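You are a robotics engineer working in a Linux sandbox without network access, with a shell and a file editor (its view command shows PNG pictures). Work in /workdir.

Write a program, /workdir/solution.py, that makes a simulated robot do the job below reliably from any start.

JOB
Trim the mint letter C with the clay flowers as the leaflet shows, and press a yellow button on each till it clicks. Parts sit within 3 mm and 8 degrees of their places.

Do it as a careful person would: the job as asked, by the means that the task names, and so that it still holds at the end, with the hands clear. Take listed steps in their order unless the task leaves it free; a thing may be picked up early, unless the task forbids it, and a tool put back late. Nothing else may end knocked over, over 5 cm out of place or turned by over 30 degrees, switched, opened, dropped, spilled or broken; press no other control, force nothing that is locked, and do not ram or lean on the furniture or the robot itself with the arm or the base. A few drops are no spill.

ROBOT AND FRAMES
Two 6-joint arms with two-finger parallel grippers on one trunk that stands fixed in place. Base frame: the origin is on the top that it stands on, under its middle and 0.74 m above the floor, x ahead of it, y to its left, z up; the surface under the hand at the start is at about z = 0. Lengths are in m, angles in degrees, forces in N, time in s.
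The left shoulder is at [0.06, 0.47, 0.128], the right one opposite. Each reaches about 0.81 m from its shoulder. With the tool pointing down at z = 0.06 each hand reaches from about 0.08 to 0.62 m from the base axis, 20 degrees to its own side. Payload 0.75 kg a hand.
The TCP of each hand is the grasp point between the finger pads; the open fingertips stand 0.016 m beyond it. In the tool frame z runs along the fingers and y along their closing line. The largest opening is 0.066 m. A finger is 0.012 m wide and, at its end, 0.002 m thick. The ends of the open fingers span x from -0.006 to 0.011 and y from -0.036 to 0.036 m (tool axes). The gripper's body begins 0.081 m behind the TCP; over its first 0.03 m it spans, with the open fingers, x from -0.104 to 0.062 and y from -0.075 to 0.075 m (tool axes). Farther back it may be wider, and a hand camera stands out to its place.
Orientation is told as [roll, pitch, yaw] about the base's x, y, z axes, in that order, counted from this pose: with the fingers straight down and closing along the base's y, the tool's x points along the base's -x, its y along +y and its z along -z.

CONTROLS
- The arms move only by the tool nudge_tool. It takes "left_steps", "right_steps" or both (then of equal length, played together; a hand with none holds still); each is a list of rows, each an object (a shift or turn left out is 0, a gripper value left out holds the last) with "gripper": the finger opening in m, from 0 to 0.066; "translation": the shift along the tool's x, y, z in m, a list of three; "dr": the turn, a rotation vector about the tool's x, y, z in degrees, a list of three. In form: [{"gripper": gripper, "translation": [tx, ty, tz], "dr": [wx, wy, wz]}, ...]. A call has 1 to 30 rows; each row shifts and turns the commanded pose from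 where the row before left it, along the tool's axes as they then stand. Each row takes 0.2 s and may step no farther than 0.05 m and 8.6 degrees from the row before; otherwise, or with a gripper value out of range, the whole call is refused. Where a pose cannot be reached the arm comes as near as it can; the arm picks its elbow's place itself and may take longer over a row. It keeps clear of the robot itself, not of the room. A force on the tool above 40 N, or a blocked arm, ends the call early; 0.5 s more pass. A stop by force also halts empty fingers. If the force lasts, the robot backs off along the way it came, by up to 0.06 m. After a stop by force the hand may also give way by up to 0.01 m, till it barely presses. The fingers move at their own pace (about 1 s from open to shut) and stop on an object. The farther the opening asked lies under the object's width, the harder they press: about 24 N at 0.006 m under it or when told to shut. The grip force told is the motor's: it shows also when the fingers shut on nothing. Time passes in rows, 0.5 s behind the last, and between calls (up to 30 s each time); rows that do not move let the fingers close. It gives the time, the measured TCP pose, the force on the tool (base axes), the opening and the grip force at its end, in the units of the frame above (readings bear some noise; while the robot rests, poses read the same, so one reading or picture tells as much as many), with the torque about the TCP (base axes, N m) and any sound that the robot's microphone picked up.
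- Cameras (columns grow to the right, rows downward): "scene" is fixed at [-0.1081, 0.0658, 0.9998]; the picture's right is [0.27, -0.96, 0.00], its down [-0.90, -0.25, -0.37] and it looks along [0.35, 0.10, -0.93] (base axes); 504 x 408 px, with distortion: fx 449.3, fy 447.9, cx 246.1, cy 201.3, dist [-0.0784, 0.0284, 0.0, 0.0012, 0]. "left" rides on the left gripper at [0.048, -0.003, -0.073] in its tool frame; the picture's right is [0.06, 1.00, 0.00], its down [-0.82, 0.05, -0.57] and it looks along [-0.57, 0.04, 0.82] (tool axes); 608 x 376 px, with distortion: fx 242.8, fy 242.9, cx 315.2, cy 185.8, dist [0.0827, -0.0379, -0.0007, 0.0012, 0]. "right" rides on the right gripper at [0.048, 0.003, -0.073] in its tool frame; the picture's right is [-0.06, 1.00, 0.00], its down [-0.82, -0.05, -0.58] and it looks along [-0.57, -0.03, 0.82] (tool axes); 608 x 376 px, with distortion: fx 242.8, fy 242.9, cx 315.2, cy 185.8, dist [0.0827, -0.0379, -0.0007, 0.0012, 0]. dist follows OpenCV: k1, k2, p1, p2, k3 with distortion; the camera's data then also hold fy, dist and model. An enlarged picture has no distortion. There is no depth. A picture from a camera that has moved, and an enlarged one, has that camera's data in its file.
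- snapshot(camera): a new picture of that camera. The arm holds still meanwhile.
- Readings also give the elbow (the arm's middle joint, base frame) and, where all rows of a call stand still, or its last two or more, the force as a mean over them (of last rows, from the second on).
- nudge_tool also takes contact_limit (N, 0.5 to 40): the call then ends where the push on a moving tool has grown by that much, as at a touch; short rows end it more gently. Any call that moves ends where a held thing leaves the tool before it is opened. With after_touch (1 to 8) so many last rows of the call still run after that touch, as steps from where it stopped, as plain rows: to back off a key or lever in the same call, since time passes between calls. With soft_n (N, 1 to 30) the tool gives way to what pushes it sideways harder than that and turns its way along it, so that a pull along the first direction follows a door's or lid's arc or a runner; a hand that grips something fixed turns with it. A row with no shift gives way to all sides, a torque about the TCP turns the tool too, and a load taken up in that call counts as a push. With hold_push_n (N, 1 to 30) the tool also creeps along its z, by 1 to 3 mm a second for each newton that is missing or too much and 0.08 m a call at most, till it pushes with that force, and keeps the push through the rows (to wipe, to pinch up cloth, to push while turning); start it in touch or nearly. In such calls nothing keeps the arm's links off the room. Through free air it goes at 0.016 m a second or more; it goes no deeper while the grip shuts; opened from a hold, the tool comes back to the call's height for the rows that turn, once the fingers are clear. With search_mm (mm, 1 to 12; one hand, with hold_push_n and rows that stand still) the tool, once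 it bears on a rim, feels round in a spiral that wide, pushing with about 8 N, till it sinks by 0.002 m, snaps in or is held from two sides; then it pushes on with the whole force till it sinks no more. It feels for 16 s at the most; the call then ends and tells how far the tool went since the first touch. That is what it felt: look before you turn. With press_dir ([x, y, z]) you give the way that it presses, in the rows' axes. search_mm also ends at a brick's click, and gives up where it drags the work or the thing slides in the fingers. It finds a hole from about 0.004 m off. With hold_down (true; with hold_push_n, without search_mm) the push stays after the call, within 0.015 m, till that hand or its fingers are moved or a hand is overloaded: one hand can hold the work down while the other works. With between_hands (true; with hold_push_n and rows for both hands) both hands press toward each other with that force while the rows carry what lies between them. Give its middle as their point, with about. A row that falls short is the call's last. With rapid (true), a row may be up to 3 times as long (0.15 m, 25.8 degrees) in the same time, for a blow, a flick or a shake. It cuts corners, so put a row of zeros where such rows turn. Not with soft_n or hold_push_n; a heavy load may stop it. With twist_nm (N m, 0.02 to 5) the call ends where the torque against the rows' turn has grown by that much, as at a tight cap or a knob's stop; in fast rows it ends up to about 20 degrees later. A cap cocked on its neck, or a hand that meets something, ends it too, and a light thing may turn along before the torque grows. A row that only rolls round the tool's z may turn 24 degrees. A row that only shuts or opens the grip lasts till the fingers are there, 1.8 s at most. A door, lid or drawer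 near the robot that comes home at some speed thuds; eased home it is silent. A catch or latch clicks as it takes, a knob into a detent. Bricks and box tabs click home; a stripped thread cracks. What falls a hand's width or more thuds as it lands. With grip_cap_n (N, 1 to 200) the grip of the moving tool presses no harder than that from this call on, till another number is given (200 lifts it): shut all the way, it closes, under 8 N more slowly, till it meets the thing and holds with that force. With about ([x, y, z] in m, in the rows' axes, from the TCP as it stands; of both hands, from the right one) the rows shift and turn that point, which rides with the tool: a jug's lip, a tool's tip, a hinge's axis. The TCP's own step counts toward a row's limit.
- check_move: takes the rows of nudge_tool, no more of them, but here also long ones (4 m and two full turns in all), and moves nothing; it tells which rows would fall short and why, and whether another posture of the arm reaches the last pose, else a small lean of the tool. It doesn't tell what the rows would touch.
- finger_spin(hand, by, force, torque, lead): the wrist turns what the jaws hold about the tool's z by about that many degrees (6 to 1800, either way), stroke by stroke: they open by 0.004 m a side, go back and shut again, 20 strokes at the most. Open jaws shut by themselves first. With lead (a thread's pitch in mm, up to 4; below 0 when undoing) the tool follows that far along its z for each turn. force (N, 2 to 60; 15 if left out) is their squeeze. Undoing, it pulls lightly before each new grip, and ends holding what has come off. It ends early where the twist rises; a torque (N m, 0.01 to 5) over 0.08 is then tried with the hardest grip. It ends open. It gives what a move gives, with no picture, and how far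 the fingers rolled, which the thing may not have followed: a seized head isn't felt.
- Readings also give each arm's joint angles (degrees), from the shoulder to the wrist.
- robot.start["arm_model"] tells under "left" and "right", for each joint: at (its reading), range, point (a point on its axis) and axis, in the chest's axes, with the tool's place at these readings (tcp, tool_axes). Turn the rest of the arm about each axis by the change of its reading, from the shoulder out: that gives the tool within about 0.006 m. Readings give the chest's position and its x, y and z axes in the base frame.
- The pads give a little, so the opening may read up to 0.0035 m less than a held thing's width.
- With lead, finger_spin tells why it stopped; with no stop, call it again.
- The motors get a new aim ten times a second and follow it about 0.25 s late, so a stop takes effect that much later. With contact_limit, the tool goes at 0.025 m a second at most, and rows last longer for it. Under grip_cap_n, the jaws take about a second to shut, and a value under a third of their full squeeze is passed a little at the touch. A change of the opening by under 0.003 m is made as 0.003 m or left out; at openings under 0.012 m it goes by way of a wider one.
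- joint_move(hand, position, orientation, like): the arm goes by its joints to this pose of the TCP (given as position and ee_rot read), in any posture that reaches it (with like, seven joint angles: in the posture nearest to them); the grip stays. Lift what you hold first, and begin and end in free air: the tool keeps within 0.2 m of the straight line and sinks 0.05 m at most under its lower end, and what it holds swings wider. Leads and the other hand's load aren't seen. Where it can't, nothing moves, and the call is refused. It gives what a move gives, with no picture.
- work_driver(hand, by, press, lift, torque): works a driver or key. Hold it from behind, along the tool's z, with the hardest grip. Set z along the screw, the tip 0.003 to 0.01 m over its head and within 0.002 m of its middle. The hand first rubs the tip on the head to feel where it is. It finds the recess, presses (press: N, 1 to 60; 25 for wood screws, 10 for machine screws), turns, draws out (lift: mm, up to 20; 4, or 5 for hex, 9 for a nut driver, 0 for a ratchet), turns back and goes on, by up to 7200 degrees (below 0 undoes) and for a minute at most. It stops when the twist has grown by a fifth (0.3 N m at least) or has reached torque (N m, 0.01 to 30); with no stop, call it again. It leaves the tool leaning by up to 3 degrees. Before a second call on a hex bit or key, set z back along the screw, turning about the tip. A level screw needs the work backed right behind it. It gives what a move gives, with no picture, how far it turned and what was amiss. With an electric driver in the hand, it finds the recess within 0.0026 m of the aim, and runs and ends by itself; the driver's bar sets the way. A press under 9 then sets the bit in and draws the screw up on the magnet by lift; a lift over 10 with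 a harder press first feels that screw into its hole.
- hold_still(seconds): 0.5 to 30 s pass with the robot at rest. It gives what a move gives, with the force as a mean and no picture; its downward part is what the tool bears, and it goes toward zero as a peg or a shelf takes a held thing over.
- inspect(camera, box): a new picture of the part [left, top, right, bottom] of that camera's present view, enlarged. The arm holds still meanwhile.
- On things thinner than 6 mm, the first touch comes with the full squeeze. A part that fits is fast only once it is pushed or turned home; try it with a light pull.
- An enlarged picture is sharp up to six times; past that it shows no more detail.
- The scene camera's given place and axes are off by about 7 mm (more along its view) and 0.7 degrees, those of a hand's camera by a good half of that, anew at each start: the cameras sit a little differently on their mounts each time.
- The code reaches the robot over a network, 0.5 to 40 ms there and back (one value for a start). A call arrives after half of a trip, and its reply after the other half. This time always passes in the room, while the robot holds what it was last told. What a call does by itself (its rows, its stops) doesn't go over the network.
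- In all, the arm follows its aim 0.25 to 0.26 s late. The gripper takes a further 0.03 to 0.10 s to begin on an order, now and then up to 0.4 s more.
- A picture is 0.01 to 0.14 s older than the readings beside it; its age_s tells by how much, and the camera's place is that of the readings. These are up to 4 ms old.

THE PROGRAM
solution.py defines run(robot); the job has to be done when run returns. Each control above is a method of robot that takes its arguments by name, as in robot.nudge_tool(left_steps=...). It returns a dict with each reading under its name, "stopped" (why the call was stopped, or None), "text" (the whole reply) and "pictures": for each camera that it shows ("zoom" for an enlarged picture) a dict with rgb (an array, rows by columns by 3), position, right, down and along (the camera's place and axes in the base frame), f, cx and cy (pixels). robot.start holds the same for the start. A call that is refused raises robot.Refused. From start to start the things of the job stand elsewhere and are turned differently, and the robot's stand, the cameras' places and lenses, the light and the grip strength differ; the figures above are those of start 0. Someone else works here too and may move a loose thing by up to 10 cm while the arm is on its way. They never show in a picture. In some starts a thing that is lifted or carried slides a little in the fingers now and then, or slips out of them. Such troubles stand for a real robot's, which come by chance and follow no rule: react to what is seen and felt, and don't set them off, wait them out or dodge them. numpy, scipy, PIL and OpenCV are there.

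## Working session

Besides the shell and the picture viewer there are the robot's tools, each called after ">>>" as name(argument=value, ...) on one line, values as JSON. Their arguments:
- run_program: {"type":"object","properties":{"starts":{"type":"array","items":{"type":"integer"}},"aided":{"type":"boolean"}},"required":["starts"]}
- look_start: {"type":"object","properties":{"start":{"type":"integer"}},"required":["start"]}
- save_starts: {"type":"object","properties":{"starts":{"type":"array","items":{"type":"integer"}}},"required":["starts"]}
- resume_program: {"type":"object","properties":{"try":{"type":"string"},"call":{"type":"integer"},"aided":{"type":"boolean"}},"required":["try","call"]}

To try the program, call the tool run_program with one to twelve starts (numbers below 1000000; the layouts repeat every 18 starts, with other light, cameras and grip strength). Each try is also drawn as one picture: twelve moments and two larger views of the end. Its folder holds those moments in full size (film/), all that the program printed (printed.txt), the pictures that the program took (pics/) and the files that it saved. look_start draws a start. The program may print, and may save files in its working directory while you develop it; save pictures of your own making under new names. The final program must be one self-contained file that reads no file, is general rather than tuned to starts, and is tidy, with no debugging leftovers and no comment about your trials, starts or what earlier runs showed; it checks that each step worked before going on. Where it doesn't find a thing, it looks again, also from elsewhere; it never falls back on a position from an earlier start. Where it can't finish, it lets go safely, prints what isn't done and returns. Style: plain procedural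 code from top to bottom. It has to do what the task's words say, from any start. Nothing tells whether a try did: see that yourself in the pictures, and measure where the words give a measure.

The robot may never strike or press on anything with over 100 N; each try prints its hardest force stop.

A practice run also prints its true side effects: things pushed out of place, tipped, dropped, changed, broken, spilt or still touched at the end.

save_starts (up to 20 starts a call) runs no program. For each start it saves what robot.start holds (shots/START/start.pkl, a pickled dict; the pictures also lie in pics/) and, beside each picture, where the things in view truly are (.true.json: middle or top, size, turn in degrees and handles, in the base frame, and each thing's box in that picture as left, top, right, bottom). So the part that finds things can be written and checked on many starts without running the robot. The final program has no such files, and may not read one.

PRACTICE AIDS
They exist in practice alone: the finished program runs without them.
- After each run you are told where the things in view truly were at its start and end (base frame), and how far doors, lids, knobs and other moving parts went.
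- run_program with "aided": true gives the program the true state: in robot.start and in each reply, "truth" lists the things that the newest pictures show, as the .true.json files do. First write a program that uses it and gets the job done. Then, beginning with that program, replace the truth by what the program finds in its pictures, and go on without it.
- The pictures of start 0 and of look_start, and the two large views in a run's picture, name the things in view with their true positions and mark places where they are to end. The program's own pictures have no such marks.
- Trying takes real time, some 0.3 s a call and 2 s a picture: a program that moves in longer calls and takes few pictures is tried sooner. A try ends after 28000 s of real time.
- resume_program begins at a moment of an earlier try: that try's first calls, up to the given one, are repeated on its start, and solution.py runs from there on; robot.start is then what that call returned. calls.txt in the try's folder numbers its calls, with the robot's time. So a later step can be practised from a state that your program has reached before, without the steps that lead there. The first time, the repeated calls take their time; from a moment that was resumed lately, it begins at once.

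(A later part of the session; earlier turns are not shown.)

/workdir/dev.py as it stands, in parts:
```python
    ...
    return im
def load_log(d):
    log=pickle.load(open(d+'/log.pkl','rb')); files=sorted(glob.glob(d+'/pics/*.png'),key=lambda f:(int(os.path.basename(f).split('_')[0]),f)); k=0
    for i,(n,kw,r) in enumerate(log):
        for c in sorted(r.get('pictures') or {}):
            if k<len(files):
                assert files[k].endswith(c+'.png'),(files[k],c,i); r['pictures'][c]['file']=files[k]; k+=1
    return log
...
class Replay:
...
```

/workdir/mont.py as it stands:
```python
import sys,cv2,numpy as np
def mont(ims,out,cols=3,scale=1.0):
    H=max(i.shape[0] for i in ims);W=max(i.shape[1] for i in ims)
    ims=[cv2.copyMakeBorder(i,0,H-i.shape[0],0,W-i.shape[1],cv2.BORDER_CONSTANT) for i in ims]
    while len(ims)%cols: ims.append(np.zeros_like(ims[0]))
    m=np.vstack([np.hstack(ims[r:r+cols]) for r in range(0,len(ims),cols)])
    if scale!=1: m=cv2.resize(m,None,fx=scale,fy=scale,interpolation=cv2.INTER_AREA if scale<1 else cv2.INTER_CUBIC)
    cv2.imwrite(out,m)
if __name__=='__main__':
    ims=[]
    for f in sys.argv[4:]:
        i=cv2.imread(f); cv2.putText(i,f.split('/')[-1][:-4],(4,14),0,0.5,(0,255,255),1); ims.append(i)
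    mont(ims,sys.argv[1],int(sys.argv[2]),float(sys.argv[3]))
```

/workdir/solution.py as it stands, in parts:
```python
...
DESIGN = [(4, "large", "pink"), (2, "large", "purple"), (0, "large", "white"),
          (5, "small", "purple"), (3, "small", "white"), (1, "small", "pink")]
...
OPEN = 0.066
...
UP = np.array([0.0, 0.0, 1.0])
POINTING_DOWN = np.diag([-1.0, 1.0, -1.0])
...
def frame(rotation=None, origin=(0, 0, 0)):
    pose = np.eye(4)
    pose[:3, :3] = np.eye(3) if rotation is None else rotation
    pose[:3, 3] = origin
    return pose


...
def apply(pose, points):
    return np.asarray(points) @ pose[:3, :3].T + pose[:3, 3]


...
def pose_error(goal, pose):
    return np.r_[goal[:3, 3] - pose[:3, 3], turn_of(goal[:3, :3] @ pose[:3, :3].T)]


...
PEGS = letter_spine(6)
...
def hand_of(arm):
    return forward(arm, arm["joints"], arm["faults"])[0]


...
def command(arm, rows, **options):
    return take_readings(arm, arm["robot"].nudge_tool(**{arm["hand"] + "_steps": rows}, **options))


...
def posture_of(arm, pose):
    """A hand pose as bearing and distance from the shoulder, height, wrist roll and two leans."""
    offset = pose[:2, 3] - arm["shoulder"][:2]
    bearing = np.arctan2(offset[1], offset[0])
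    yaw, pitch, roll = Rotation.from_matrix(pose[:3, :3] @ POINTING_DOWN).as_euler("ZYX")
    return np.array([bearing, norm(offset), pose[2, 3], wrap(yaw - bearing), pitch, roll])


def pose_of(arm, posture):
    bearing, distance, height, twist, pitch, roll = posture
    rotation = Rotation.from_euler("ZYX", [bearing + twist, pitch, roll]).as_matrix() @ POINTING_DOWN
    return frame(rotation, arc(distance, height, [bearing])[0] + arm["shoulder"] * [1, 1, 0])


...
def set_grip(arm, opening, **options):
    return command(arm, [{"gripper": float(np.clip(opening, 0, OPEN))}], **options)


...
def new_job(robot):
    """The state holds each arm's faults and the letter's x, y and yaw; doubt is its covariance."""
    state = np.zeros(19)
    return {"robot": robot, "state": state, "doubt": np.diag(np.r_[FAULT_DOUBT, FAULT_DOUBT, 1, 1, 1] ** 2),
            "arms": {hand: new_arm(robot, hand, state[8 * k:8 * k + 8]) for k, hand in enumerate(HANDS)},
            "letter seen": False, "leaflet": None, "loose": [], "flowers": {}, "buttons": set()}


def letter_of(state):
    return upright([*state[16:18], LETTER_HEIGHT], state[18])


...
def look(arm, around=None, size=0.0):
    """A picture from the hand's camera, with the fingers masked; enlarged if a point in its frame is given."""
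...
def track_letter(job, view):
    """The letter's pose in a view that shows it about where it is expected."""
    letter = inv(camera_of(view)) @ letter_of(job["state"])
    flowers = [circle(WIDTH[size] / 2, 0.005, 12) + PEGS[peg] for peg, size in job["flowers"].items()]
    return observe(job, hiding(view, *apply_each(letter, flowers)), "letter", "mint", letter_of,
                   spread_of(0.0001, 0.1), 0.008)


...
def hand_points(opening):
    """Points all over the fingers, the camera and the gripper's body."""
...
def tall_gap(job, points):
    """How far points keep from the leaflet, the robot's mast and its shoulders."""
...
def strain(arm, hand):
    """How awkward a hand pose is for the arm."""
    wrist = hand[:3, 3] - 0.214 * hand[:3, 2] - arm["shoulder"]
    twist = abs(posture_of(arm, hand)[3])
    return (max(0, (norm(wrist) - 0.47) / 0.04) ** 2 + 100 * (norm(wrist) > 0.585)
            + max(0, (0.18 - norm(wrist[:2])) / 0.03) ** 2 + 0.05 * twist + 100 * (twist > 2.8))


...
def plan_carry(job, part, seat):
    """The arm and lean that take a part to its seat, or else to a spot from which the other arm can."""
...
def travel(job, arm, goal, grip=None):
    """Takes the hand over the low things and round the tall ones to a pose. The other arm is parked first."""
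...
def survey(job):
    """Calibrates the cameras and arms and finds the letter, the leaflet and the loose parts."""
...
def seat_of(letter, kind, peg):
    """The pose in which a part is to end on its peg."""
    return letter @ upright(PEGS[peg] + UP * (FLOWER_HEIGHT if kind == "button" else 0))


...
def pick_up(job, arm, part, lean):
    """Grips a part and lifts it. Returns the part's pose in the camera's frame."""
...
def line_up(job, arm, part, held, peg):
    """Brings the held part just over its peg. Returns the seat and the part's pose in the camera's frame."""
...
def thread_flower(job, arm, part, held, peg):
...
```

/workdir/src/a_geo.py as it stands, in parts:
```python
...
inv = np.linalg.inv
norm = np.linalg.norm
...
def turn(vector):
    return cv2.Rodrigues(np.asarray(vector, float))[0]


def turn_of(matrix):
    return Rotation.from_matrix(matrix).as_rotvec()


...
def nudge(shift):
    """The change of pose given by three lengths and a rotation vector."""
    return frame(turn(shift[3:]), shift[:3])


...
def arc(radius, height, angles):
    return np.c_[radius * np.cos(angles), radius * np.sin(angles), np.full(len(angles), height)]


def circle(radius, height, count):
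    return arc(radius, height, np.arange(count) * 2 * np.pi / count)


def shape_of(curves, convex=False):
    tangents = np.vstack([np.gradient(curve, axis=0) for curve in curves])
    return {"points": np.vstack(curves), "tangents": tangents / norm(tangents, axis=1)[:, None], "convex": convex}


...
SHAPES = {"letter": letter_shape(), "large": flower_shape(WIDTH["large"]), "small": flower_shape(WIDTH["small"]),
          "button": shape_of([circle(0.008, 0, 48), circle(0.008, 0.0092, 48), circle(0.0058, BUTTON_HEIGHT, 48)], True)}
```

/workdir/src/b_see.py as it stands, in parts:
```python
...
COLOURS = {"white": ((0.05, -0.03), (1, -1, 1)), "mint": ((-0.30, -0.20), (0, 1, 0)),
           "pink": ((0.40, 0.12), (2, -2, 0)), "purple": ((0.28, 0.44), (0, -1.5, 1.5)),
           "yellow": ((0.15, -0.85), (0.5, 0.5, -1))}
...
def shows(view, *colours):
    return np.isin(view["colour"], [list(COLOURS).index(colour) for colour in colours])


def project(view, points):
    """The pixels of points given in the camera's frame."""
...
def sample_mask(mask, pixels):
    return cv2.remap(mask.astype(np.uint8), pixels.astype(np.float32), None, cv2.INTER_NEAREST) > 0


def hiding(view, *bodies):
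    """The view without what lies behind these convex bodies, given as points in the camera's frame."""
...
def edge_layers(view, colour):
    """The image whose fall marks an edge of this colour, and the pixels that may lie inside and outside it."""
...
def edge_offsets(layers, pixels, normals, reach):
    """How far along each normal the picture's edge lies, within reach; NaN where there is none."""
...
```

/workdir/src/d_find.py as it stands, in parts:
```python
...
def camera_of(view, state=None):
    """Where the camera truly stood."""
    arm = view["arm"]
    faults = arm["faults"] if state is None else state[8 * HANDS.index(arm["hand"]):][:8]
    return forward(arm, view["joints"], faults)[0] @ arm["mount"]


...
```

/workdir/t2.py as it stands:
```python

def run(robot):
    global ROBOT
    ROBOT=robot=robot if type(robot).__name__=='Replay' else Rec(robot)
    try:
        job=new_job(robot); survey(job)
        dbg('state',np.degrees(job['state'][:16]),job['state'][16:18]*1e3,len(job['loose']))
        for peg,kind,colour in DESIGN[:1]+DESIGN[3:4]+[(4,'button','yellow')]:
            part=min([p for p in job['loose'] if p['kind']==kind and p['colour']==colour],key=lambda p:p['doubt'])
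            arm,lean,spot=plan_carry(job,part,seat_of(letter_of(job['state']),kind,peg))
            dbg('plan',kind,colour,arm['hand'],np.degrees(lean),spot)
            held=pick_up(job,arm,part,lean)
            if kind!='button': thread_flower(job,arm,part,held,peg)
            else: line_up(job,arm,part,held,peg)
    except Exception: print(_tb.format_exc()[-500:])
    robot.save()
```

View /workdir/v/a.png

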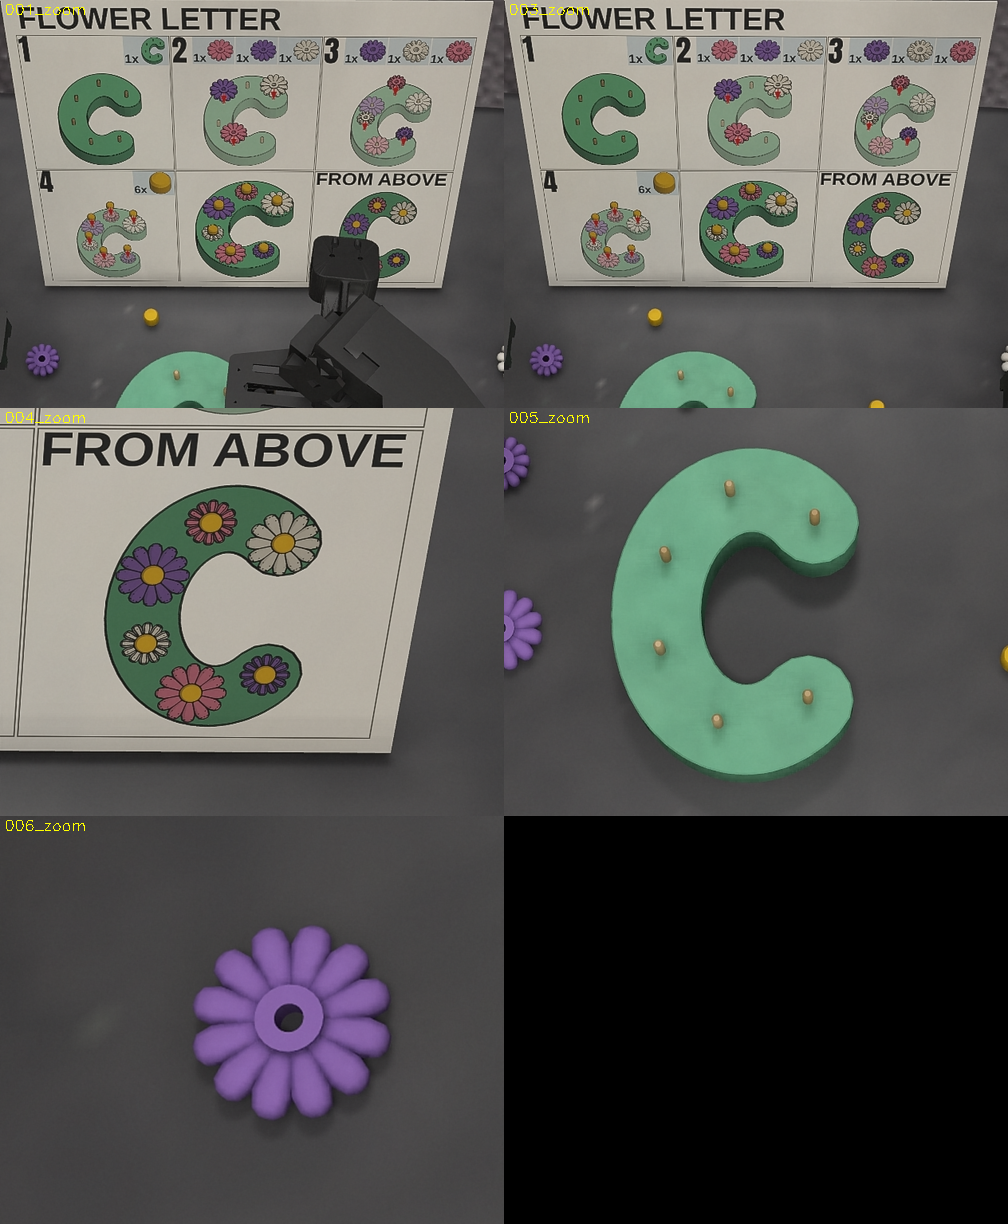

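```bash
cd /workdir && cat > cal1.py <<'EOF'
exec(open('dev.py').read())
import traceback as _tb
def dbg(*a): pass
exec(open('t2.py').read())
recs=[]
_obs=observe
def observe(job,view,kind,colour,*a,**k):
    r=_obs(job,view,kind,colour,*a,**k)
    recs.append(dict(run=RUN,n=job['robot'].n,kind=kind,colour=colour,view={k:v for k,v in view.items() if k!='arm'},pose=None if r is None else inv(camera_of(view))@r,cam=camera_of(view),flowers=dict(job['flowers']),mount=view['arm']['mount']))
    return r
_mh=measure_held
def measure_held(arm,part,held):
    r=_mh(arm,part,held)
    recs.append(dict(run=RUN,n=arm['robot'].n,kind='held '+part['kind'],pose=r,mount=arm['mount']))
    return r
for RUN in ('011_start3','010_start5','011_start0'):
    R=Replay('runs/'+RUN)
    try: run(R)
    except Done as e: print('done',e)
    print(RUN,R.n,len(R.log))
pickle.dump(recs,open('recs.pkl','wb'))
for r in recs:
    if r['kind']=='letter' and r['pose'] is not None: print(r['run'],r['n'],inv(r['pose'])[:3,3]*1e3,r['flowers'])
EOF
time python3 cal1.py 2>&1 | tail -80
```

```text
011_start3 134 135
Traceback (most recent call last):
  File "/workdir/cal1.py", line 17, in <module>
    R=Replay('runs/'+RUN)
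  File "<string>", line 31, in __init__
  File "<string>", line 18, in load_log
FileNotFoundError: [Errno 2] No such file or directory: 'runs/010_start5/log.pkl'
real	0m14.893s
user	0m14.497s
sys	0m0.546s
```

```bash
cd /workdir && sed -i "s/('011_start3','010_start5','011_start0')/('011_start3','011_start0')/" cal1.py && time python3 cal1.py 2>&1 | tail -80
```

```text
011_start3 134 135
Traceback (most recent call last):
  File "<string>", line 12, in run
  File "/workdir/src/f_act.py", line 50, in pick_up
    raise RuntimeError(f"the {part['colour']} part is not where it was seen")
RuntimeError: the pink part is not where it was seen

011_start0 39 40
011_start3 28 [184.11 -10.75 280.61] {}
011_start3 30 [ 57.23 -51.78 210.59] {}
011_start3 32 [127.75 -47.43 211.46] {}
011_start3 35 [-87.72 -27.05 200.73] {}
011_start3 37 [-116.08  -86.09  204.51] {}
011_start3 37 [-183.46  -90.6   272.45] {}
011_start3 37 [-225.5   -93.1   271.52] {}
011_start3 37 [-249.05  -57.54  272.8 ] {}
011_start3 37 [-229.88  -18.12  274.35] {}
011_start3 37 [-187.94  -14.21  274.68] {}
011_start3 37 [143.09  -9.81 280.53] {}
011_start3 37 [183.77 -11.5  280.83] {}
011_start3 37 [201.01 -48.43 281.89] {}
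011_start3 37 [179.24 -82.44 282.61] {}
011_start3 37 [135.47 -77.12 282.31] {}
011_start3 56 [-10.07 -44.46 139.17] {}
011_start3 58 [-12.1  -44.49 123.79] {}
011_start3 61 [-12.84 -44.46 120.41] {}
011_start3 63 [-11.67 -44.19 120.47] {}
011_start3 66 [-11.73 -42.98 111.23] {}
011_start3 69 [-12.04 -42.74 103.16] {}
011_start3 88 [-18.48 -67.68 116.33] {4: 'large'}
011_start3 90 [-20.21 -68.95  98.55] {4: 'large'}
011_start3 93 [-19.39 -70.17  93.98] {4: 'large'}
011_start3 95 [-20.29 -68.47  91.01] {4: 'large'}
011_start3 97 [-17.8  -68.46  94.36] {4: 'large'}
011_start3 99 [-19.11 -69.37  94.07] {4: 'large'}
011_start3 102 [-21.07 -70.69  85.09] {4: 'large'}
011_start3 105 [-21.62 -68.78  79.99] {4: 'large'}
011_start3 125 [-12.23 -41.57 137.1 ] {4: 'large', 5: 'small'}
011_start3 127 [-13.67 -41.38 126.35] {4: 'large', 5: 'small'}
011_start3 130 [-11.64 -41.09 119.85] {4: 'large', 5: 'small'}
011_start3 132 [-12.26 -40.25 121.71] {4: 'large', 5: 'small'}
011_start3 134 [-12.41 -39.98 117.79] {4: 'large', 5: 'small'}
011_start0 28 [-154.37  -44.59  276.71] {}
011_start0 30 [-80.22 -20.36 203.74] {}
011_start0 32 [-109.24  -89.82  205.8 ] {}
011_start0 35 [112.97 -81.24 199.79] {}
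011_start0 37 [122.28 -48.89 200.48] {}
011_start0 37 [ 229.08 -111.29  268.5 ] {}
011_start0 37 [ 262.71 -113.37  270.28] {}
011_start0 37 [282.01 -84.2  270.81] {}
011_start0 37 [264.01 -52.67 270.32] {}
011_start0 37 [-110.29 -109.98  273.75] {}
011_start0 37 [-149.42 -116.25  275.98] {}
011_start0 37 [-172.48  -81.62  278.71] {}
011_start0 37 [-155.63  -45.33  275.3 ] {}
real	0m22.452s
user	0m21.343s
sys	0m1.491s
```

```bash
cd /workdir && ls runs/012_start3 runs/012_start3/pics | head -50; head -5 runs/012_start3/calls.txt; tail -22 runs/012_start3/calls.txt | cut -c1-150; tail -3 runs/011_start3/calls.txt | cut -c1-150; ls runs/011_start3/pics | tail -4
```

```text
runs/012_start3:
calls.txt
film
film.png
log.pkl
notes.pkl
pics
printed.txt
solution.py

runs/012_start3/pics:
159_right.json
159_right.png
160_zoom.json
160_zoom.png
163_right.json
163_right.png
164_zoom.json
164_zoom.png
166_right.json
166_right.png
167_zoom.json
167_zoom.png
169_right.json
169_right.png
170_zoom.json
170_zoom.png
172_right.json
172_right.png
173_zoom.json
173_zoom.png
1 0.8 s joint_move
2 3.7 s nudge_tool
3 4.5 s joint_move
4 8.0 s nudge_tool
5 8.0 s snapshot
127 169.4 s snapshot
128 170.6 s nudge_tool
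129 170.6 s inspect
130 170.7 s snapshot
131 171.6 s nudge_tool
132 171.6 s snapshot
133 172.6 s nudge_tool
134 174.7 s nudge_tool
135 174.8 s snapshot
136 174.8 s inspect
137 176.9 s nudge_tool
138 177.0 s snapshot
139 177.0 s inspect
140 179.1 s nudge_tool
141 179.2 s snapshot
142 179.2 s inspect
143 181.3 s nudge_tool
144 181.3 s snapshot
145 181.4 s inspect
146 183.5 s nudge_tool
147 183.5 s snapshot
148 183.6 s inspect
132 171.6 s snapshot
133 172.6 s nudge_tool
134 172.7 s snapshot
155_right.json
155_right.png
157_right.json
157_right.png
```

```bash
cd /workdir && cat > src/z_log.py <<'EOF'


import pickle as _pickle, time as _time, traceback as _tb, glob as _glob, os as _os
def load_log(d):
    log=_pickle.load(open(d+'/log.pkl','rb')); files=sorted(_glob.glob(d+'/pics/*.png'),key=lambda f:(int(_os.path.basename(f).split('_')[0]),f)); k=0
    for i,(n,kw,r) in enumerate(log):
        for c in sorted(r.get('pictures') or {}):
            if k<len(files) and 'file' not in r['pictures'][c]:
                assert files[k].endswith(c+'.png'),(files[k],c,i); r['pictures'][c]['file']=_os.path.abspath(files[k]); k+=1
    return log
def with_rgb(r):
    for p in (r.get('pictures') or {}).values():
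        if 'rgb' not in p: p['rgb']=cv2.imread(p['file'])[:,:,::-1].copy()
    return r
class Done(BaseException): pass
class Rec:
    """Logs all calls; with (dir, upto) the first calls are answered from that run's log."""
    def __init__(s,robot,d=None,upto=0):
        s._r=robot; s.old=load_log('/workdir/runs/'+d) if d else None; s.upto=min(upto,len(s.old)-1) if d else 0
        s.start=with_rgb(s.old[0][2]) if d else robot.start
        s.Refused=robot.Refused if robot is not None else KeyError
        s.log=[('start',{},s.start)]; s.n=0; s.last=s.start; s.truth=s.start.get('truth'); s.notes=[]
    def __getattr__(s,name):
        def call(**kw):
            if s.n<s.upto:
                if s.old[s.n+1][0]!=name: raise Done(s.n+1,name,s.old[s.n+1][0])
                r=with_rgb(s.old[s.n+1][2])
            elif s._r is None: raise Done(s.n+1,name)
            else: r=getattr(s._r,name)(**kw)
            s.n+=1
            s.log.append((name,kw,r))
            if 'left_position' in r: s.last=r
            if r.get('truth') is not None: s.truth=r['truth']
            return r
        return call
    def save(s):
        if s._r is None: return
        out=[(n,kw,{k:(v if k!='pictures' else {c:{a:b for a,b in p.items() if a!='rgb'} for c,p in v.items()}) for k,v in r.items()}) for n,kw,r in s.log]
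        _pickle.dump(out,open('log.pkl','wb')); _pickle.dump(s.notes,open('notes.pkl','wb'))
np.set_printoptions(suppress=True,linewidth=200,precision=2)
ROBOT=None
_LINES=[]
def dbg(*a):
    _LINES.append(' '.join(str(x) for x in [getattr(ROBOT,'n','')]+[round(float(x),4) if isinstance(x,(float,np.floating)) else x for x in a]))
    if getattr(ROBOT,'_r',None) is None and not globals().get('QUIET'): print(_LINES[-1])
def save_dbg():
    open('dbg.txt','w').write('\n'.join(_LINES)+'\n')
EOF
python3 - <<'EOF'
s=open('/workdir/dev.py').read()
s=s[:s.index('def load_log')].replace("[a-y]_","[a-z]_")
s+="def Replay(d,upto=10**9): return Rec(None,d.split('/')[-1],upto)\n"
open('/workdir/dev.py','w').write(s)
EOF
cat > t4.py <<'EOF'

def run(robot):
    global ROBOT
    ROBOT=robot=robot if isinstance(robot,Rec) else Rec(robot,'011_start3',134)
    try:
        job=new_job(robot); survey(job)
        for peg,kind,colour in DESIGN[:1]+DESIGN[3:4]+[(4,'button','yellow')]:
            part=min([p for p in job['loose'] if p['kind']==kind and p['colour']==colour],key=lambda p:p['doubt'])
            arm,lean,spot=plan_carry(job,part,seat_of(letter_of(job['state']),kind,peg))
            held=pick_up(job,arm,part,lean)
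            if kind!='button': thread_flower(job,arm,part,held,peg)
            else: line_up(job,arm,part,held,peg)
        r=command(arm,[{}]*8,hold_push_n=3,press_dir=(-hand_of(arm)[2,:3]).tolist()); print(r['text'][:400],r.get('heard'))
        print(pose_error(arm['aim'],arm['read pose'])*1e3)
        r=set_grip(arm,0.026); print(pose_error(arm['aim'],arm['read pose'])*1e3)
        r=command(arm,[{'translation':(0.012*hand_of(arm)[2,:3]).tolist()}]*2); print(pose_error(arm['aim'],arm['read pose'])*1e3)
        arm['aim']=None
        L=letter_of(job['state']); mid=apply(L,[0,-0.03,0])
        for h in (0.09,):
          for tw in np.radians([-150,-110,-70,-30,10,50,90,130]):
            for lean in np.radians([-20,15]):
                p=posture_of(arm,frame(POINTING_DOWN,mid)); p[2:]=h,tw,lean,0
                P=pose_of(arm,p); C=P@arm['mount']
                hit=C[:3,3]+C[:3,2]*(0.03-C[2,3])/C[2,2]
                d=C[:3,2]-0.25*C[:3,1]; hit=C[:3,3]+d*(0.03-C[2,3])/d[2]
                P[:2,3]+=mid[:2]-hit[:2]
                if strain(arm,P)>20 or tall_gap(job,apply(P,hand_points(OPEN)))<0.02: continue
                travel(job,arm,P,OPEN)
                v=look(arm); track_letter(job,v)
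                c=inv(camera_of(v))
                for q in (apply(L,PEGS[4]),apply(L,PEGS[5]),apply(L,PEGS[2]/2+PEGS[3]/2),apply(L,PEGS[0]/2+PEGS[1]/2)):
                    look(arm,apply(c,q+0.008*UP),0.085)
    except Exception: print(_tb.format_exc()[-500:])
    robot.save()
EOF
cat src/*.py t4.py > solution.py
```

```text
(no output)
```

>>> resume_program(try="011_start3", call=134)

```text
start 3: the program ran to its end; ended at 233 s after 90 calls; force stops 0; side effects: none; picture: runs/013_start3/film.png
truly, at the start (base frame, m): pegged cee letter middle [0.311, -0.026, 0.024], turned -91.0 degrees; large clay flower middle [0.471, -0.159, 0.005], turned -23.0 degrees; small clay flower middle [0.121, -0.002, 0.005], turned 21.0 degrees; large clay flower middle [0.195, 0.101, 0.005], turned -4.0 degrees; small clay flower middle [0.437, -0.259, 0.005], turned -59.0 degrees; large clay flower middle [0.194, -0.304, 0.005], turned -134.0 degrees; small clay flower middle [0.347, 0.252, 0.005], turned -17.0 degrees; flower button middle [0.28, 0.083, 0.007], turned -96.0 degrees; flower button middle [0.402, 0.191, 0.007], turned -177.0 degrees; flower button middle [0.256, -0.139, 0.007], turned 71.0 degrees; flower button middle [0.203, -0.161, 0.007], turned -170.0 degrees; flower button middle [0.324, -0.305, 0.007], turned -98.0 degrees; flower button middle [0.291, -0.241, 0.007], turned -137.0 degrees; leaflet middle [0.613, 0.134, 0.133], turned -90.0 degrees
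truly, at the end (base frame, m): pegged cee letter middle [0.311, -0.028, 0.024], turned -90.0 degrees; large clay flower middle [0.471, -0.159, 0.005], turned -23.0 degrees; small clay flower middle [0.121, -0.002, 0.005], turned 21.0 degrees; large clay flower middle [0.195, 0.101, 0.005], turned -4.0 degrees; large clay flower middle [0.243, -0.023, 0.036], turned 0.0 degrees; small clay flower middle [0.258, -0.073, 0.036], turned -61.0 degrees; flower button middle [0.28, 0.083, 0.007], turned -96.0 degrees; flower button middle [0.402, 0.191, 0.007], turned -177.0 degrees; flower button middle [0.242, -0.023, 0.047], turned -36.0 degrees; flower button middle [0.203, -0.161, 0.007], turned -170.0 degrees; flower button middle [0.291, -0.241, 0.007], turned -137.0 degrees; leaflet middle [0.613, 0.134, 0.133], turned -90.0 degrees
t: 185.8
left_position: [0.2731, 0.4692, 0.2192]
left_ee_rot: [-1.1, 1.3, 3.7]
left_force: [2.9, 0.1, 0.3]
left_mean force: [2.23, -0.1, -0.13]
left_wrist_torque: [-0.02, -0.03, 0.02]
left_gripper_width: 0.0441
left_grip_force: 0.0
left_joint angles: [-0.9, -26.9, 0.0, 117.6, 1.2, 90.6, 2.7]
left_elbow: [-0.0231, 0.469, 0.4229]
right_position: [0.2378, -0.0213, 0.056]
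right_ee_rot: [1.3, 7.6, -166 snap
[ 0.74 -0.29 11.3   2.99 -6.96 -3.3 ]
[ 0.83 -0.07 11.4   4.67 -6.56 -3.06]
[  2.45   6.43   8.28  40.7  -16.01  -0.61]
```

```bash
cd /workdir && cat > q.py <<'EOF'
exec(open('dev.py').read())
log=load_log('runs/013_start3')
for i in (133,135,136,137,138,139):
    n,kw,r=log[i]; print(i,n,str(kw)[:200]); print(r['right_position'],r['right_ee_rot'],r['right_joint angles'],r['right_force'])
print(log[135][2]['text'][-700:]); print([k for k in log[135][2]])
print([ (i,n) for i,(n,kw,r) in enumerate(log) if i>137 and n!='inspect'])
EOF
python3 q.py; ls runs/013_start3/pics/*.png | wc -l; python3 mont.py v/a.png 5 0.6 $(ls runs/013_start3/pics/*.png | head -25)
```

```text
71Traceback (most recent call last):
  File "/workdir/q.py", line 2, in <module>
    log=load_log('runs/013_start3')
  File "/workdir/src/z_log.py", line 9, in load_log
    assert files[k].endswith(c+'.png'),(files[k],c,i); r['pictures'][c]['file']=_os.path.abspath(files[k]); k+=1
           ~~~~~~~~~~~~~~~~~^^^^^^^^^^
AssertionError: ('runs/013_start3/pics/169_right.png', 'zoom', 143)
```

View /workdir/v/a.png

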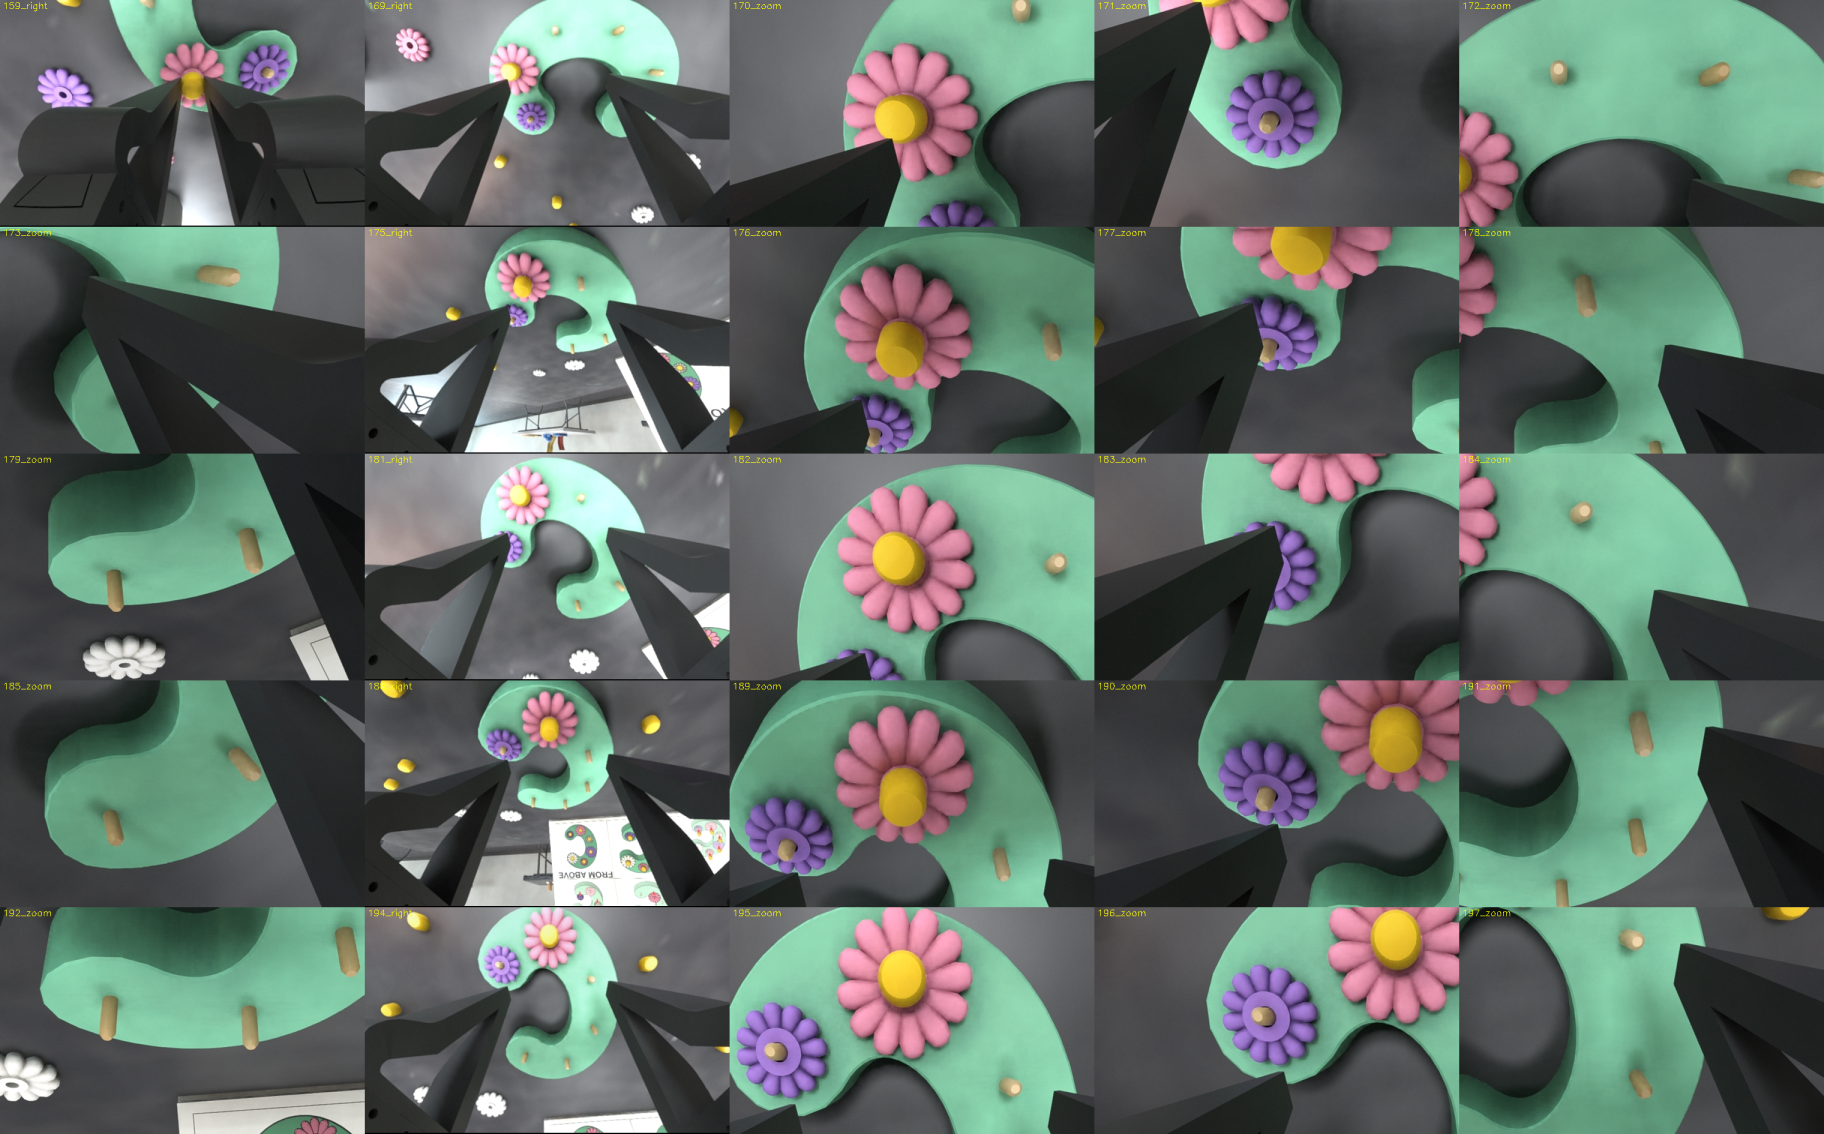

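```bash
cd /workdir && python3 - <<'EOF'
s=open('src/z_log.py').read()
a=s.index("    for i,(n,kw,r) in enumerate(log):"); b=s.index("def with_rgb")
s=s[:a]+'''    need=[(c,r['pictures'][c]) for n,kw,r in log for c in sorted(r.get('pictures') or {}) if 'file' not in r['pictures'][c]]
    for (c,p),f in zip(need,files[len(files)-len(need):]):
        assert f.endswith(c+'.png'),(f,c); p['file']=_os.path.abspath(f)
    return log
'''+s[b:]
open('src/z_log.py','w').write(s)
EOF
python3 q.py
```

```text
133 nudge_tool {'right_steps': [{'translation': [-0.004664607653234615, 0.005200344487789763, 0.006806253022809775], 'dr': [-1.1858805475479457, -0.5831747576337973, 0.05874047018822596]}, {'translation': [-0.000272
[0.2386, -0.0205, 0.0656] [1.1, 7.7, -166.8] [71.3, 27.3, 0.0, 82.9, -7.8, 66.8, -119.0] [1.6, 2.9, 3.2]
135 nudge_tool {'right_steps': [{}, {}, {}, {}, {}, {}, {}, {}], 'hold_push_n': 3, 'press_dir': [-0.1275361827880782, -0.0021473382291918976, 0.9918315940815634]}
[0.2378, -0.0213, 0.056] [1.3, 7.6, -166.7] [71.4, 27.9, 0.0, 83.8, -7.9, 65.4, -118.8] [1.5, 6.1, 7.6]
136 nudge_tool {'right_steps': [{'gripper': 0.026}]}
[0.2377, -0.0215, 0.0559] [1.4, 7.6, -166.7] [71.4, 28.0, 0.0, 83.8, -7.9, 65.5, -118.8] [-1.5, -6.2, -1.5]
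137 nudge_tool {'right_steps': [{'translation': [0.0015211196618553598, 0.000109685536355871, -0.011902695663480243]}, {'translation': [0.0015211196618553598, 0.000109685536355871, -0.011902695663480243]}]}
[0.2362, -0.0275, 0.0591] [3.3, 6.6, -166.6] [71.4, 27.9, 0.0, 83.1, -7.9, 68.4, -119.0] [-1.9, -4.2, -7.5]
138 joint_move {'hand': 'right', 'position': [0.23712475378121506, -0.024517186208134024, 0.07138315615015019], 'orientation': [1.933341263421451, 7.4617078348253525, -166.7718541814221], 'like': [71.36053878099104,
[0.2362, -0.0274, 0.0598] [3.3, 6.6, -166.7] [71.4, 27.9, 0.0, 83.0, -8.0, 68.5, -118.9] [1.1, 1.6, -0.4]
139 nudge_tool {'right_steps': [{'translation': [0.00463173564796008, -0.0016144145658499472, -0.0203398586095431], 'dr': [1.031623603607688, 0.7923477785934336, 0.06273621311297947]}, {'translation': [0.00136380408
[0.2367, -0.0278, 0.0845] [3.7, 6.7, -166.7] [71.4, 26.5, 0.0, 80.4, -8.0, 72.8, -119.3] [-0.6, -1.8, -8.4]
3]
left_wrist_torque: [-0.02, -0.03, 0.02]
left_gripper_width: 0.0441
left_grip_force: 0.0
left_joint angles: [-0.9, -26.9, 0.0, 117.6, 1.2, 90.6, 2.7]
left_elbow: [-0.0231, 0.469, 0.4229]
right_position: [0.2378, -0.0213, 0.056]
right_ee_rot: [1.3, 7.6, -166.7]
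right_force: [1.5, 6.1, 7.6]
right_mean force: [1.28, 3.93, 6.27]
right_wrist_torque: [-0.23, 0.04, 0.02]
right_gripper_width: 0.0148
right_grip_force: 23.3
right_joint angles: [71.4, 27.9, 0.0, 83.8, -7.9, 65.4, -118.8]
right_elbow: [0.122, -0.2869, 0.3649]
right joints allow a turn about the tool's z of: [290.0, -50.0]
chest position: [-0.0001, -0.0, 0.128]
chest axes: [[1.0, 0.0, 0.0], [0.0, 1.0, 0.0], [0.0, 0.0, 1.0]]
heard: snap
['stopped', 'text', 't', 'left_position', 'left_ee_rot', 'left_force', 'left_mean force', 'left_wrist_torque', 'left_gripper_width', 'left_grip_force', 'left_joint angles', 'left_elbow', 'right_position', 'right_ee_rot', 'right_force', 'right_mean force', 'right_wrist_torque', 'right_gripper_width', 'right_grip_force', 'right_joint angles', 'right_elbow', "right joints allow a turn about the tool's z of", 'chest position', 'chest axes', 'heard', 'pictures']
[(138, 'joint_move'), (139, 'nudge_tool'), (140, 'nudge_tool'), (141, 'nudge_tool'), (142, 'snapshot'), (147, 'nudge_tool'), (148, 'snapshot'), (153, 'nudge_tool'), (154, 'snapshot'), (159, 'nudge_tool'), (160, 'snapshot'), (165, 'nudge_tool'), (166, 'snapshot'), (171, 'nudge_tool'), (172, 'snapshot'), (177, 'nudge_tool'), (178, 'snapshot'), (183, 'nudge_tool'), (184, 'snapshot'), (189, 'nudge_tool'), (190, 'snapshot'), (195, 'nudge_tool'), (196, 'snapshot'), (201, 'nudge_tool'), (202, 'snapshot'), (207, 'nudge_tool'), (208, 'snapshot'), (213, 'nudge_tool'), (214, 'snapshot'), (219, 'nudge_tool'), (220, 'snapshot')]
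```

```bash
cd /workdir && cat > cal2.py <<'EOF'
QUIET=True
exec(open('dev.py').read())
exec(open('t4.py').read())
views=[]
_look=look
def look(arm,*a):
    v=_look(arm,*a); v['n']=arm['robot'].n; v['zoom']=bool(a); views.append(v); return v
_nj=new_job
def new_job(r):
    global JOB
    JOB=_nj(r); return JOB
_tl=track_letter
def track_letter(job,view):
    r=_tl(job,view); view['L']=inv(camera_of(view))@(r if r is not None else letter_of(job['state'])); view['ok']=r is not None; return r
R=Replay('013_start3')
try: run(R)
except Done as e: print(e)
out=[{k:x for k,x in v.items() if k!='arm'} for v in views if v['n']>140]
print([(v['n'],v['ok']) for v in out if 'ok' in v])
pickle.dump(out,open('orbit.pkl','wb'))
EOF
time python3 cal2.py
```

```text
t: 185.8
left_position: [0.2731, 0.4692, 0.2192]
left_ee_rot: [-1.1, 1.3, 3.7]
left_force: [2.9, 0.1, 0.3]
left_mean force: [2.23, -0.1, -0.13]
left_wrist_torque: [-0.02, -0.03, 0.02]
left_gripper_width: 0.0441
left_grip_force: 0.0
left_joint angles: [-0.9, -26.9, 0.0, 117.6, 1.2, 90.6, 2.7]
left_elbow: [-0.0231, 0.469, 0.4229]
right_position: [0.2378, -0.0213, 0.056]
right_ee_rot: [1.3, 7.6, -166 snap
[ 0.74 -0.29 11.3   2.99 -6.96 -3.3 ]
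[ 0.83 -0.07 11.4   4.67 -6.56 -3.06]
[  2.45   6.43   8.28  40.7  -16.01  -0.61]
[(142, True), (148, True), (154, True), (160, True), (166, True), (172, True), (178, True), (184, True), (190, True), (196, True), (202, True), (208, True), (214, True), (220, True)]
real	0m17.973s
user	0m16.649s
sys	0m1.612s
```

```bash
cd /workdir && cat > cal3.py <<'EOF'
exec(open('dev.py').read())
V=pickle.load(open('orbit.pkl','rb'))
groups=[V[i:i+5] for i in range(0,len(V),5)]
COLOURS2=dict(COLOURS)
P0={}
for k in range(4): P0[f'p{k}x']=PEGS[k][0]*1e3; P0[f'p{k}y']=PEGS[k][1]*1e3
P0.update(pr=2.4,ph=14.5,pr2=1.3,ph2=17.)
for n,k,w in (('L',4,49),('S',5,34)):
    P0.update({n+'x':PEGS[k][0]*1e3,n+'y':PEGS[k][1]*1e3,n+'a':0,n+'R':w/2,n+'r':.104*w,n+'rho':2.,n+'z':5.6})
P0.update(Bx=PEGS[4][0]*1e3,By=PEGS[4][1]*1e3,Bz=10.,Br=8.,Bh=9.2,Br2=5.8,Bh2=13.2,sx=1000.,sy=1000.,lw=0.,lrho=0.)
names=list(P0); x=np.array([P0[n] for n in names],float)
def objs(x):
    p=dict(zip(names,x*1e-3)); o={}
    s=SHAPES['letter']; nrm=np.cross(s['tangents'],UP)
    o['letter']=(s['points']*[1,p['sy'],1]+nrm*p['lw'],s['tangents'],p['lrho'],False,'mint')
    for k in range(4):
        s=shape_of([circle(p['pr'],0.002,24),circle(p['pr'],0.008,24),circle(p['pr'],p['ph'],24),circle(p['pr2'],p['ph2'],24)]); o[f'p{k}']=(s['points']+[p[f'p{k}x'],p[f'p{k}y'],0],s['tangents'],0,True,'peg')
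    for n,c in (('L','pink'),('S','purple')):
        tip=arc(p[n+'r']-p[n+'rho'],p[n+'z'],np.radians(np.linspace(-54,54,7)))+[p[n+'R']-p[n+'r'],0,0]
        s=shape_of([tip@turn(UP*(k*np.pi/6+np.radians(p[n+'a']*1e3))).T for k in range(12)])
        o[n]=(s['points']+[p[n+'x'],p[n+'y'],0],s['tangents'],p[n+'rho'],False,c)
    s=shape_of([circle(p['Br'],0,48),circle(p['Br'],p['Bh'],48),circle(p['Br2'],p['Bh2'],48)])
    o['B']=(s['points']+[p['Bx'],p['By'],p['Bz']],s['tangents'],0,True,'yellow')
    return o
def pts(o,L):
    P,T,rho,cv,c=o; eye=inv(L)[:3,3]; n=np.cross(T,eye-P); n/=norm(n,axis=1)[:,None]
    return P+rho*n
def layers(v,c):
    if c=='peg':
        d=v['rgb'][...,0]-v['rgb'][...,1]; cl=v['clear']>0
        return d,(d>0)&cl&(v['rgb'][...,0]>60),shows(v,'mint')&cl
    return edge_layers(v,c)
Ls=[g[0]['L'].copy() for g in groups]
lay={}
for it,rmm in enumerate((1.5,1.0,0.6,0.5)):
    O=objs(x); meas=[]
    for gi,g in enumerate(groups):
        L=Ls[gi]
        for vi,v in enumerate(g):
            for name,o in O.items():
                if vi==0 and name!='letter': continue
                P=pts(o,L); idx=np.arange(len(P)); vv=v
                if name=='letter': vv=hiding(v,apply(L,pts(O['L'],L)),apply(L,pts(O['S'],L)),apply(L,O['B'][0]),*[apply(L,O[f'p{k}'][0]) for k in range(4)])
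                if name=='L': vv=hiding(v,apply(L,O['B'][0]))
                px=project(v,apply(L,P))
                if o[3]: idx=cv2.convexHull(px.astype(np.float32),returnPoints=False)[:,0]
                n=(project(v,apply(L,P+1e-5*o[1]))-px)@[[0,1],[-1,0]]; n/=norm(n,axis=1)[:,None]+1e-12
                if o[3]: n*=np.sign(((px-px.mean(0))*n).sum(1))[:,None]
                idx=idx[sample_mask(vv['clear'],np.stack([px[idx]-4*n[idx],px[idx]+4*n[idx]])).all(0)]
                if name[0]=='p': idx=idx[idx>=24]
                if len(idx)<5: continue
                sc=v['focus'][0]/apply(L,P[idx])[:,2]*1e-3
                key=(gi,vi,o[4])
                if key not in lay: lay[key]=layers(v,o[4])
                off=edge_offsets(lay[key],px[idx],n[idx],np.maximum(sc*rmm,1.5)); ok=np.isfinite(off)
                if ok.sum()>3: meas.append((gi,v,name,idx[ok],px[idx][ok]+off[ok,None]*n[idx][ok],n[idx][ok],sc[ok]))
    def res(z):
        O=objs(z[:len(x)]); LL=[L@nudge(z[len(x)+6*i:][:6]*[1e-3,1e-3,1e-3,1e-2,1e-2,1e-2]) for i,L in enumerate(Ls)]; c={}
        r=[]
        for gi,v,name,idx,t,n,sc in meas:
            if (gi,name) not in c: c[gi,name]=apply(LL[gi],pts(O[name],LL[gi]))
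            r.append(((project(v,c[gi,name][idx])-t)*n).sum(1)/sc)
        pr=(z[:len(x)]-[P0[n] for n in names])*[5 if n in('sx','sy','Bh2') else 0.03 for n in names]
        return np.r_[np.concatenate(r),pr]
    s=least_squares(res,np.r_[x,np.zeros(6*len(Ls))],loss='soft_l1',f_scale=0.1,max_nfev=8)
    Ls=[L@nudge(s.x[len(x)+6*i:][:6]*[1e-3,1e-3,1e-3,1e-2,1e-2,1e-2]) for i,L in enumerate(Ls)]; x=s.x[:len(x)]
    print(it,len(s.fun),np.median(np.abs(s.fun)))
print({n:round(float(a),2) for n,a in zip(names,x)}); print(PEGS*1e3)
k=0; by={}
for m in meas: by.setdefault(m[2],[]).append(s.fun[k:k+len(m[3])]); k+=len(m[3])
print({n:(len(np.concatenate(r)),round(float(np.median(np.abs(np.concatenate(r)))),3)) for n,r in by.items()})
for g,L in zip(groups,Ls):
    e=inv(L)@g[0]['L']; print(inv(L)[:3,3]*1e3,e[:3,3]*1e3,np.degrees(turn_of(e[:3,:3])))
pickle.dump((names,x,Ls),open('cal3.pkl','wb'))
EOF
time python3 cal3.py
```

```text
0 10639 0.10332840678013124
1 10651 0.07210257574786448
2 10598 0.06993292231644407
3 10576 0.06938158246587178
{'p0x': 44.77, 'p0y': 53.67, 'p1x': -5.79, 'p1y': 69.34, 'p2x': -41.07, 'p2y': 27.51, 'p3x': -40.85, 'p3y': -28.19, 'pr': 3.05, 'ph': 15.11, 'pr2': 1.89, 'ph2': 17.19, 'Lx': -5.42, 'Ly': -68.85, 'La': 0.19, 'LR': 25.07, 'Lr': 5.13, 'Lrho': 3.86, 'Lz': 5.59, 'Sx': 44.9, 'Sy': -53.36, 'Sa': -1.25, 'SR': 17.63, 'Sr': 3.95, 'Srho': 3.95, 'Sz': 5.77, 'Bx': -5.32, 'By': -69.53, 'Bz': 10.17, 'Br': 7.92, 'Bh': 9.16, 'Br2': 5.8, 'Bh2': 12.69, 'sx': 1000.0, 'sy': 999.98, 'lw': -0.22, 'lrho': 0.27}
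[[ 45.03  53.51   0.  ]
 [ -5.48  69.4    0.  ]
 [-40.94  27.73   0.  ]
 [-40.89 -27.88   0.  ]
 [ -5.36 -69.44   0.  ]
 [ 45.03 -53.51   0.  ]]
{'letter': (4492, 0.084), 'p3': (401, 0.043), 'L': (2151, 0.069), 'S': (1704, 0.095), 'B': (1351, 0.038), 'p1': (141, 0.056), 'p2': (214, 0.049), 'p0': (85, 0.082)}
[-19.64 -26.01 159.21] [-0.11  0.08  0.19] [-0.12 -0.12 -0.2 ]
[ -87.26 -103.15  133.01] [-0.04  0.05  0.13] [-0.4  -0.13 -0.57]
[-17.97 -37.36 159.32] [-0.16 -0.44  0.12] [-0.07 -0.12 -0.1 ]
[ -19.9  -140.67  132.62] [ 0.18 -0.16  0.1 ] [-0.14 -0.23 -0.38]
[ -9.05 -46.89 160.99] [-0.04 -0.35  0.14] [-0.02 -0.02 -0.06]
[  55.28 -123.57  133.41] [ 0.12 -0.14  0.06] [ 0.04 -0.34 -0.1 ]
[  4.79 -45.22 159.6 ] [ 0.21 -0.07 -0.08] [-0.1   0.08  0.  ]
[106.48 -64.29 133.57] [0.09 0.04 0.05] [ 0.11 -0.01 -0.01]
[ 13.7  -36.2  159.42] [ 0.11  0.24 -0.05] [-0.04  0.09 -0.04]
[103.95  14.31 131.69] [ 0.19 -0.18 -0.25] [ 0.16  0.24 -0.06]
[ 14.09 -24.03 159.41] [ 0.18  0.39 -0.12] [0.01 0.11 0.2 ]
[ 51.02  73.63 133.15] [0.13 0.05 0.01] [ 0.26  0.19 -0.04]
[  8.33 -13.47 160.64] [0.06 0.47 0.08] [-0.08  0.16  0.  ]
[ -3.6  -11.23 159.57] [-0.06  0.15 -0.07] [-0.05  0.12 -0.04]
real	0m41.395s
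user	0m44.664s
sys	0m0.839s
```

```bash
cd /workdir && ls runs/011_start0/pics/*.png | tail -3; python3 - <<'EOF'
import cv2,glob,numpy as np
f=sorted(glob.glob('/workdir/runs/011_start0/pics/*.png'))[-1]
a=cv2.imread(f); 
fs=sorted(glob.glob('/workdir/runs/011_start3/pics/*.png'))
from mont import mont
print([x.split('/')[-1] for x in fs[19:]])
ims=[cv2.resize(a,None,fx=1,fy=1)]+[cv2.imread(x) for x in fs[19:27]]+[cv2.imread(x) for x in fs[-12:]]
mont(ims,'/workdir/v/a.png',5,0.62)
EOF
```

```text
runs/011_start0/pics/044_right.png
runs/011_start0/pics/047_right.png
runs/011_start0/pics/049_right.png
['051_right.png', '055_zoom.png', '057_zoom.png', '059_zoom.png', '061_zoom.png', '065_zoom.png', '069_zoom.png', '070_right.png', '072_right.png', '074_zoom.png', '075_right.png', '077_right.png', '079_zoom.png', '080_right.png', '083_zoom.png', '084_right.png', '090_left.png', '093_zoom.png', '096_zoom.png', '098_zoom.png', '101_zoom.png', '105_zoom.png', '106_left.png', '108_left.png', '110_zoom.png', '111_left.png', '113_left.png', '115_left.png', '117_left.png', '120_zoom.png', '121_left.png', '123_zoom.png', '124_left.png', '130_right.png', '134_zoom.png', '136_zoom.png', '138_zoom.png', '141_zoom.png', '146_zoom.png', '147_right.png', '150_right.png', '152_zoom.png', '153_right.png', '155_right.png', '157_right.png']
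```

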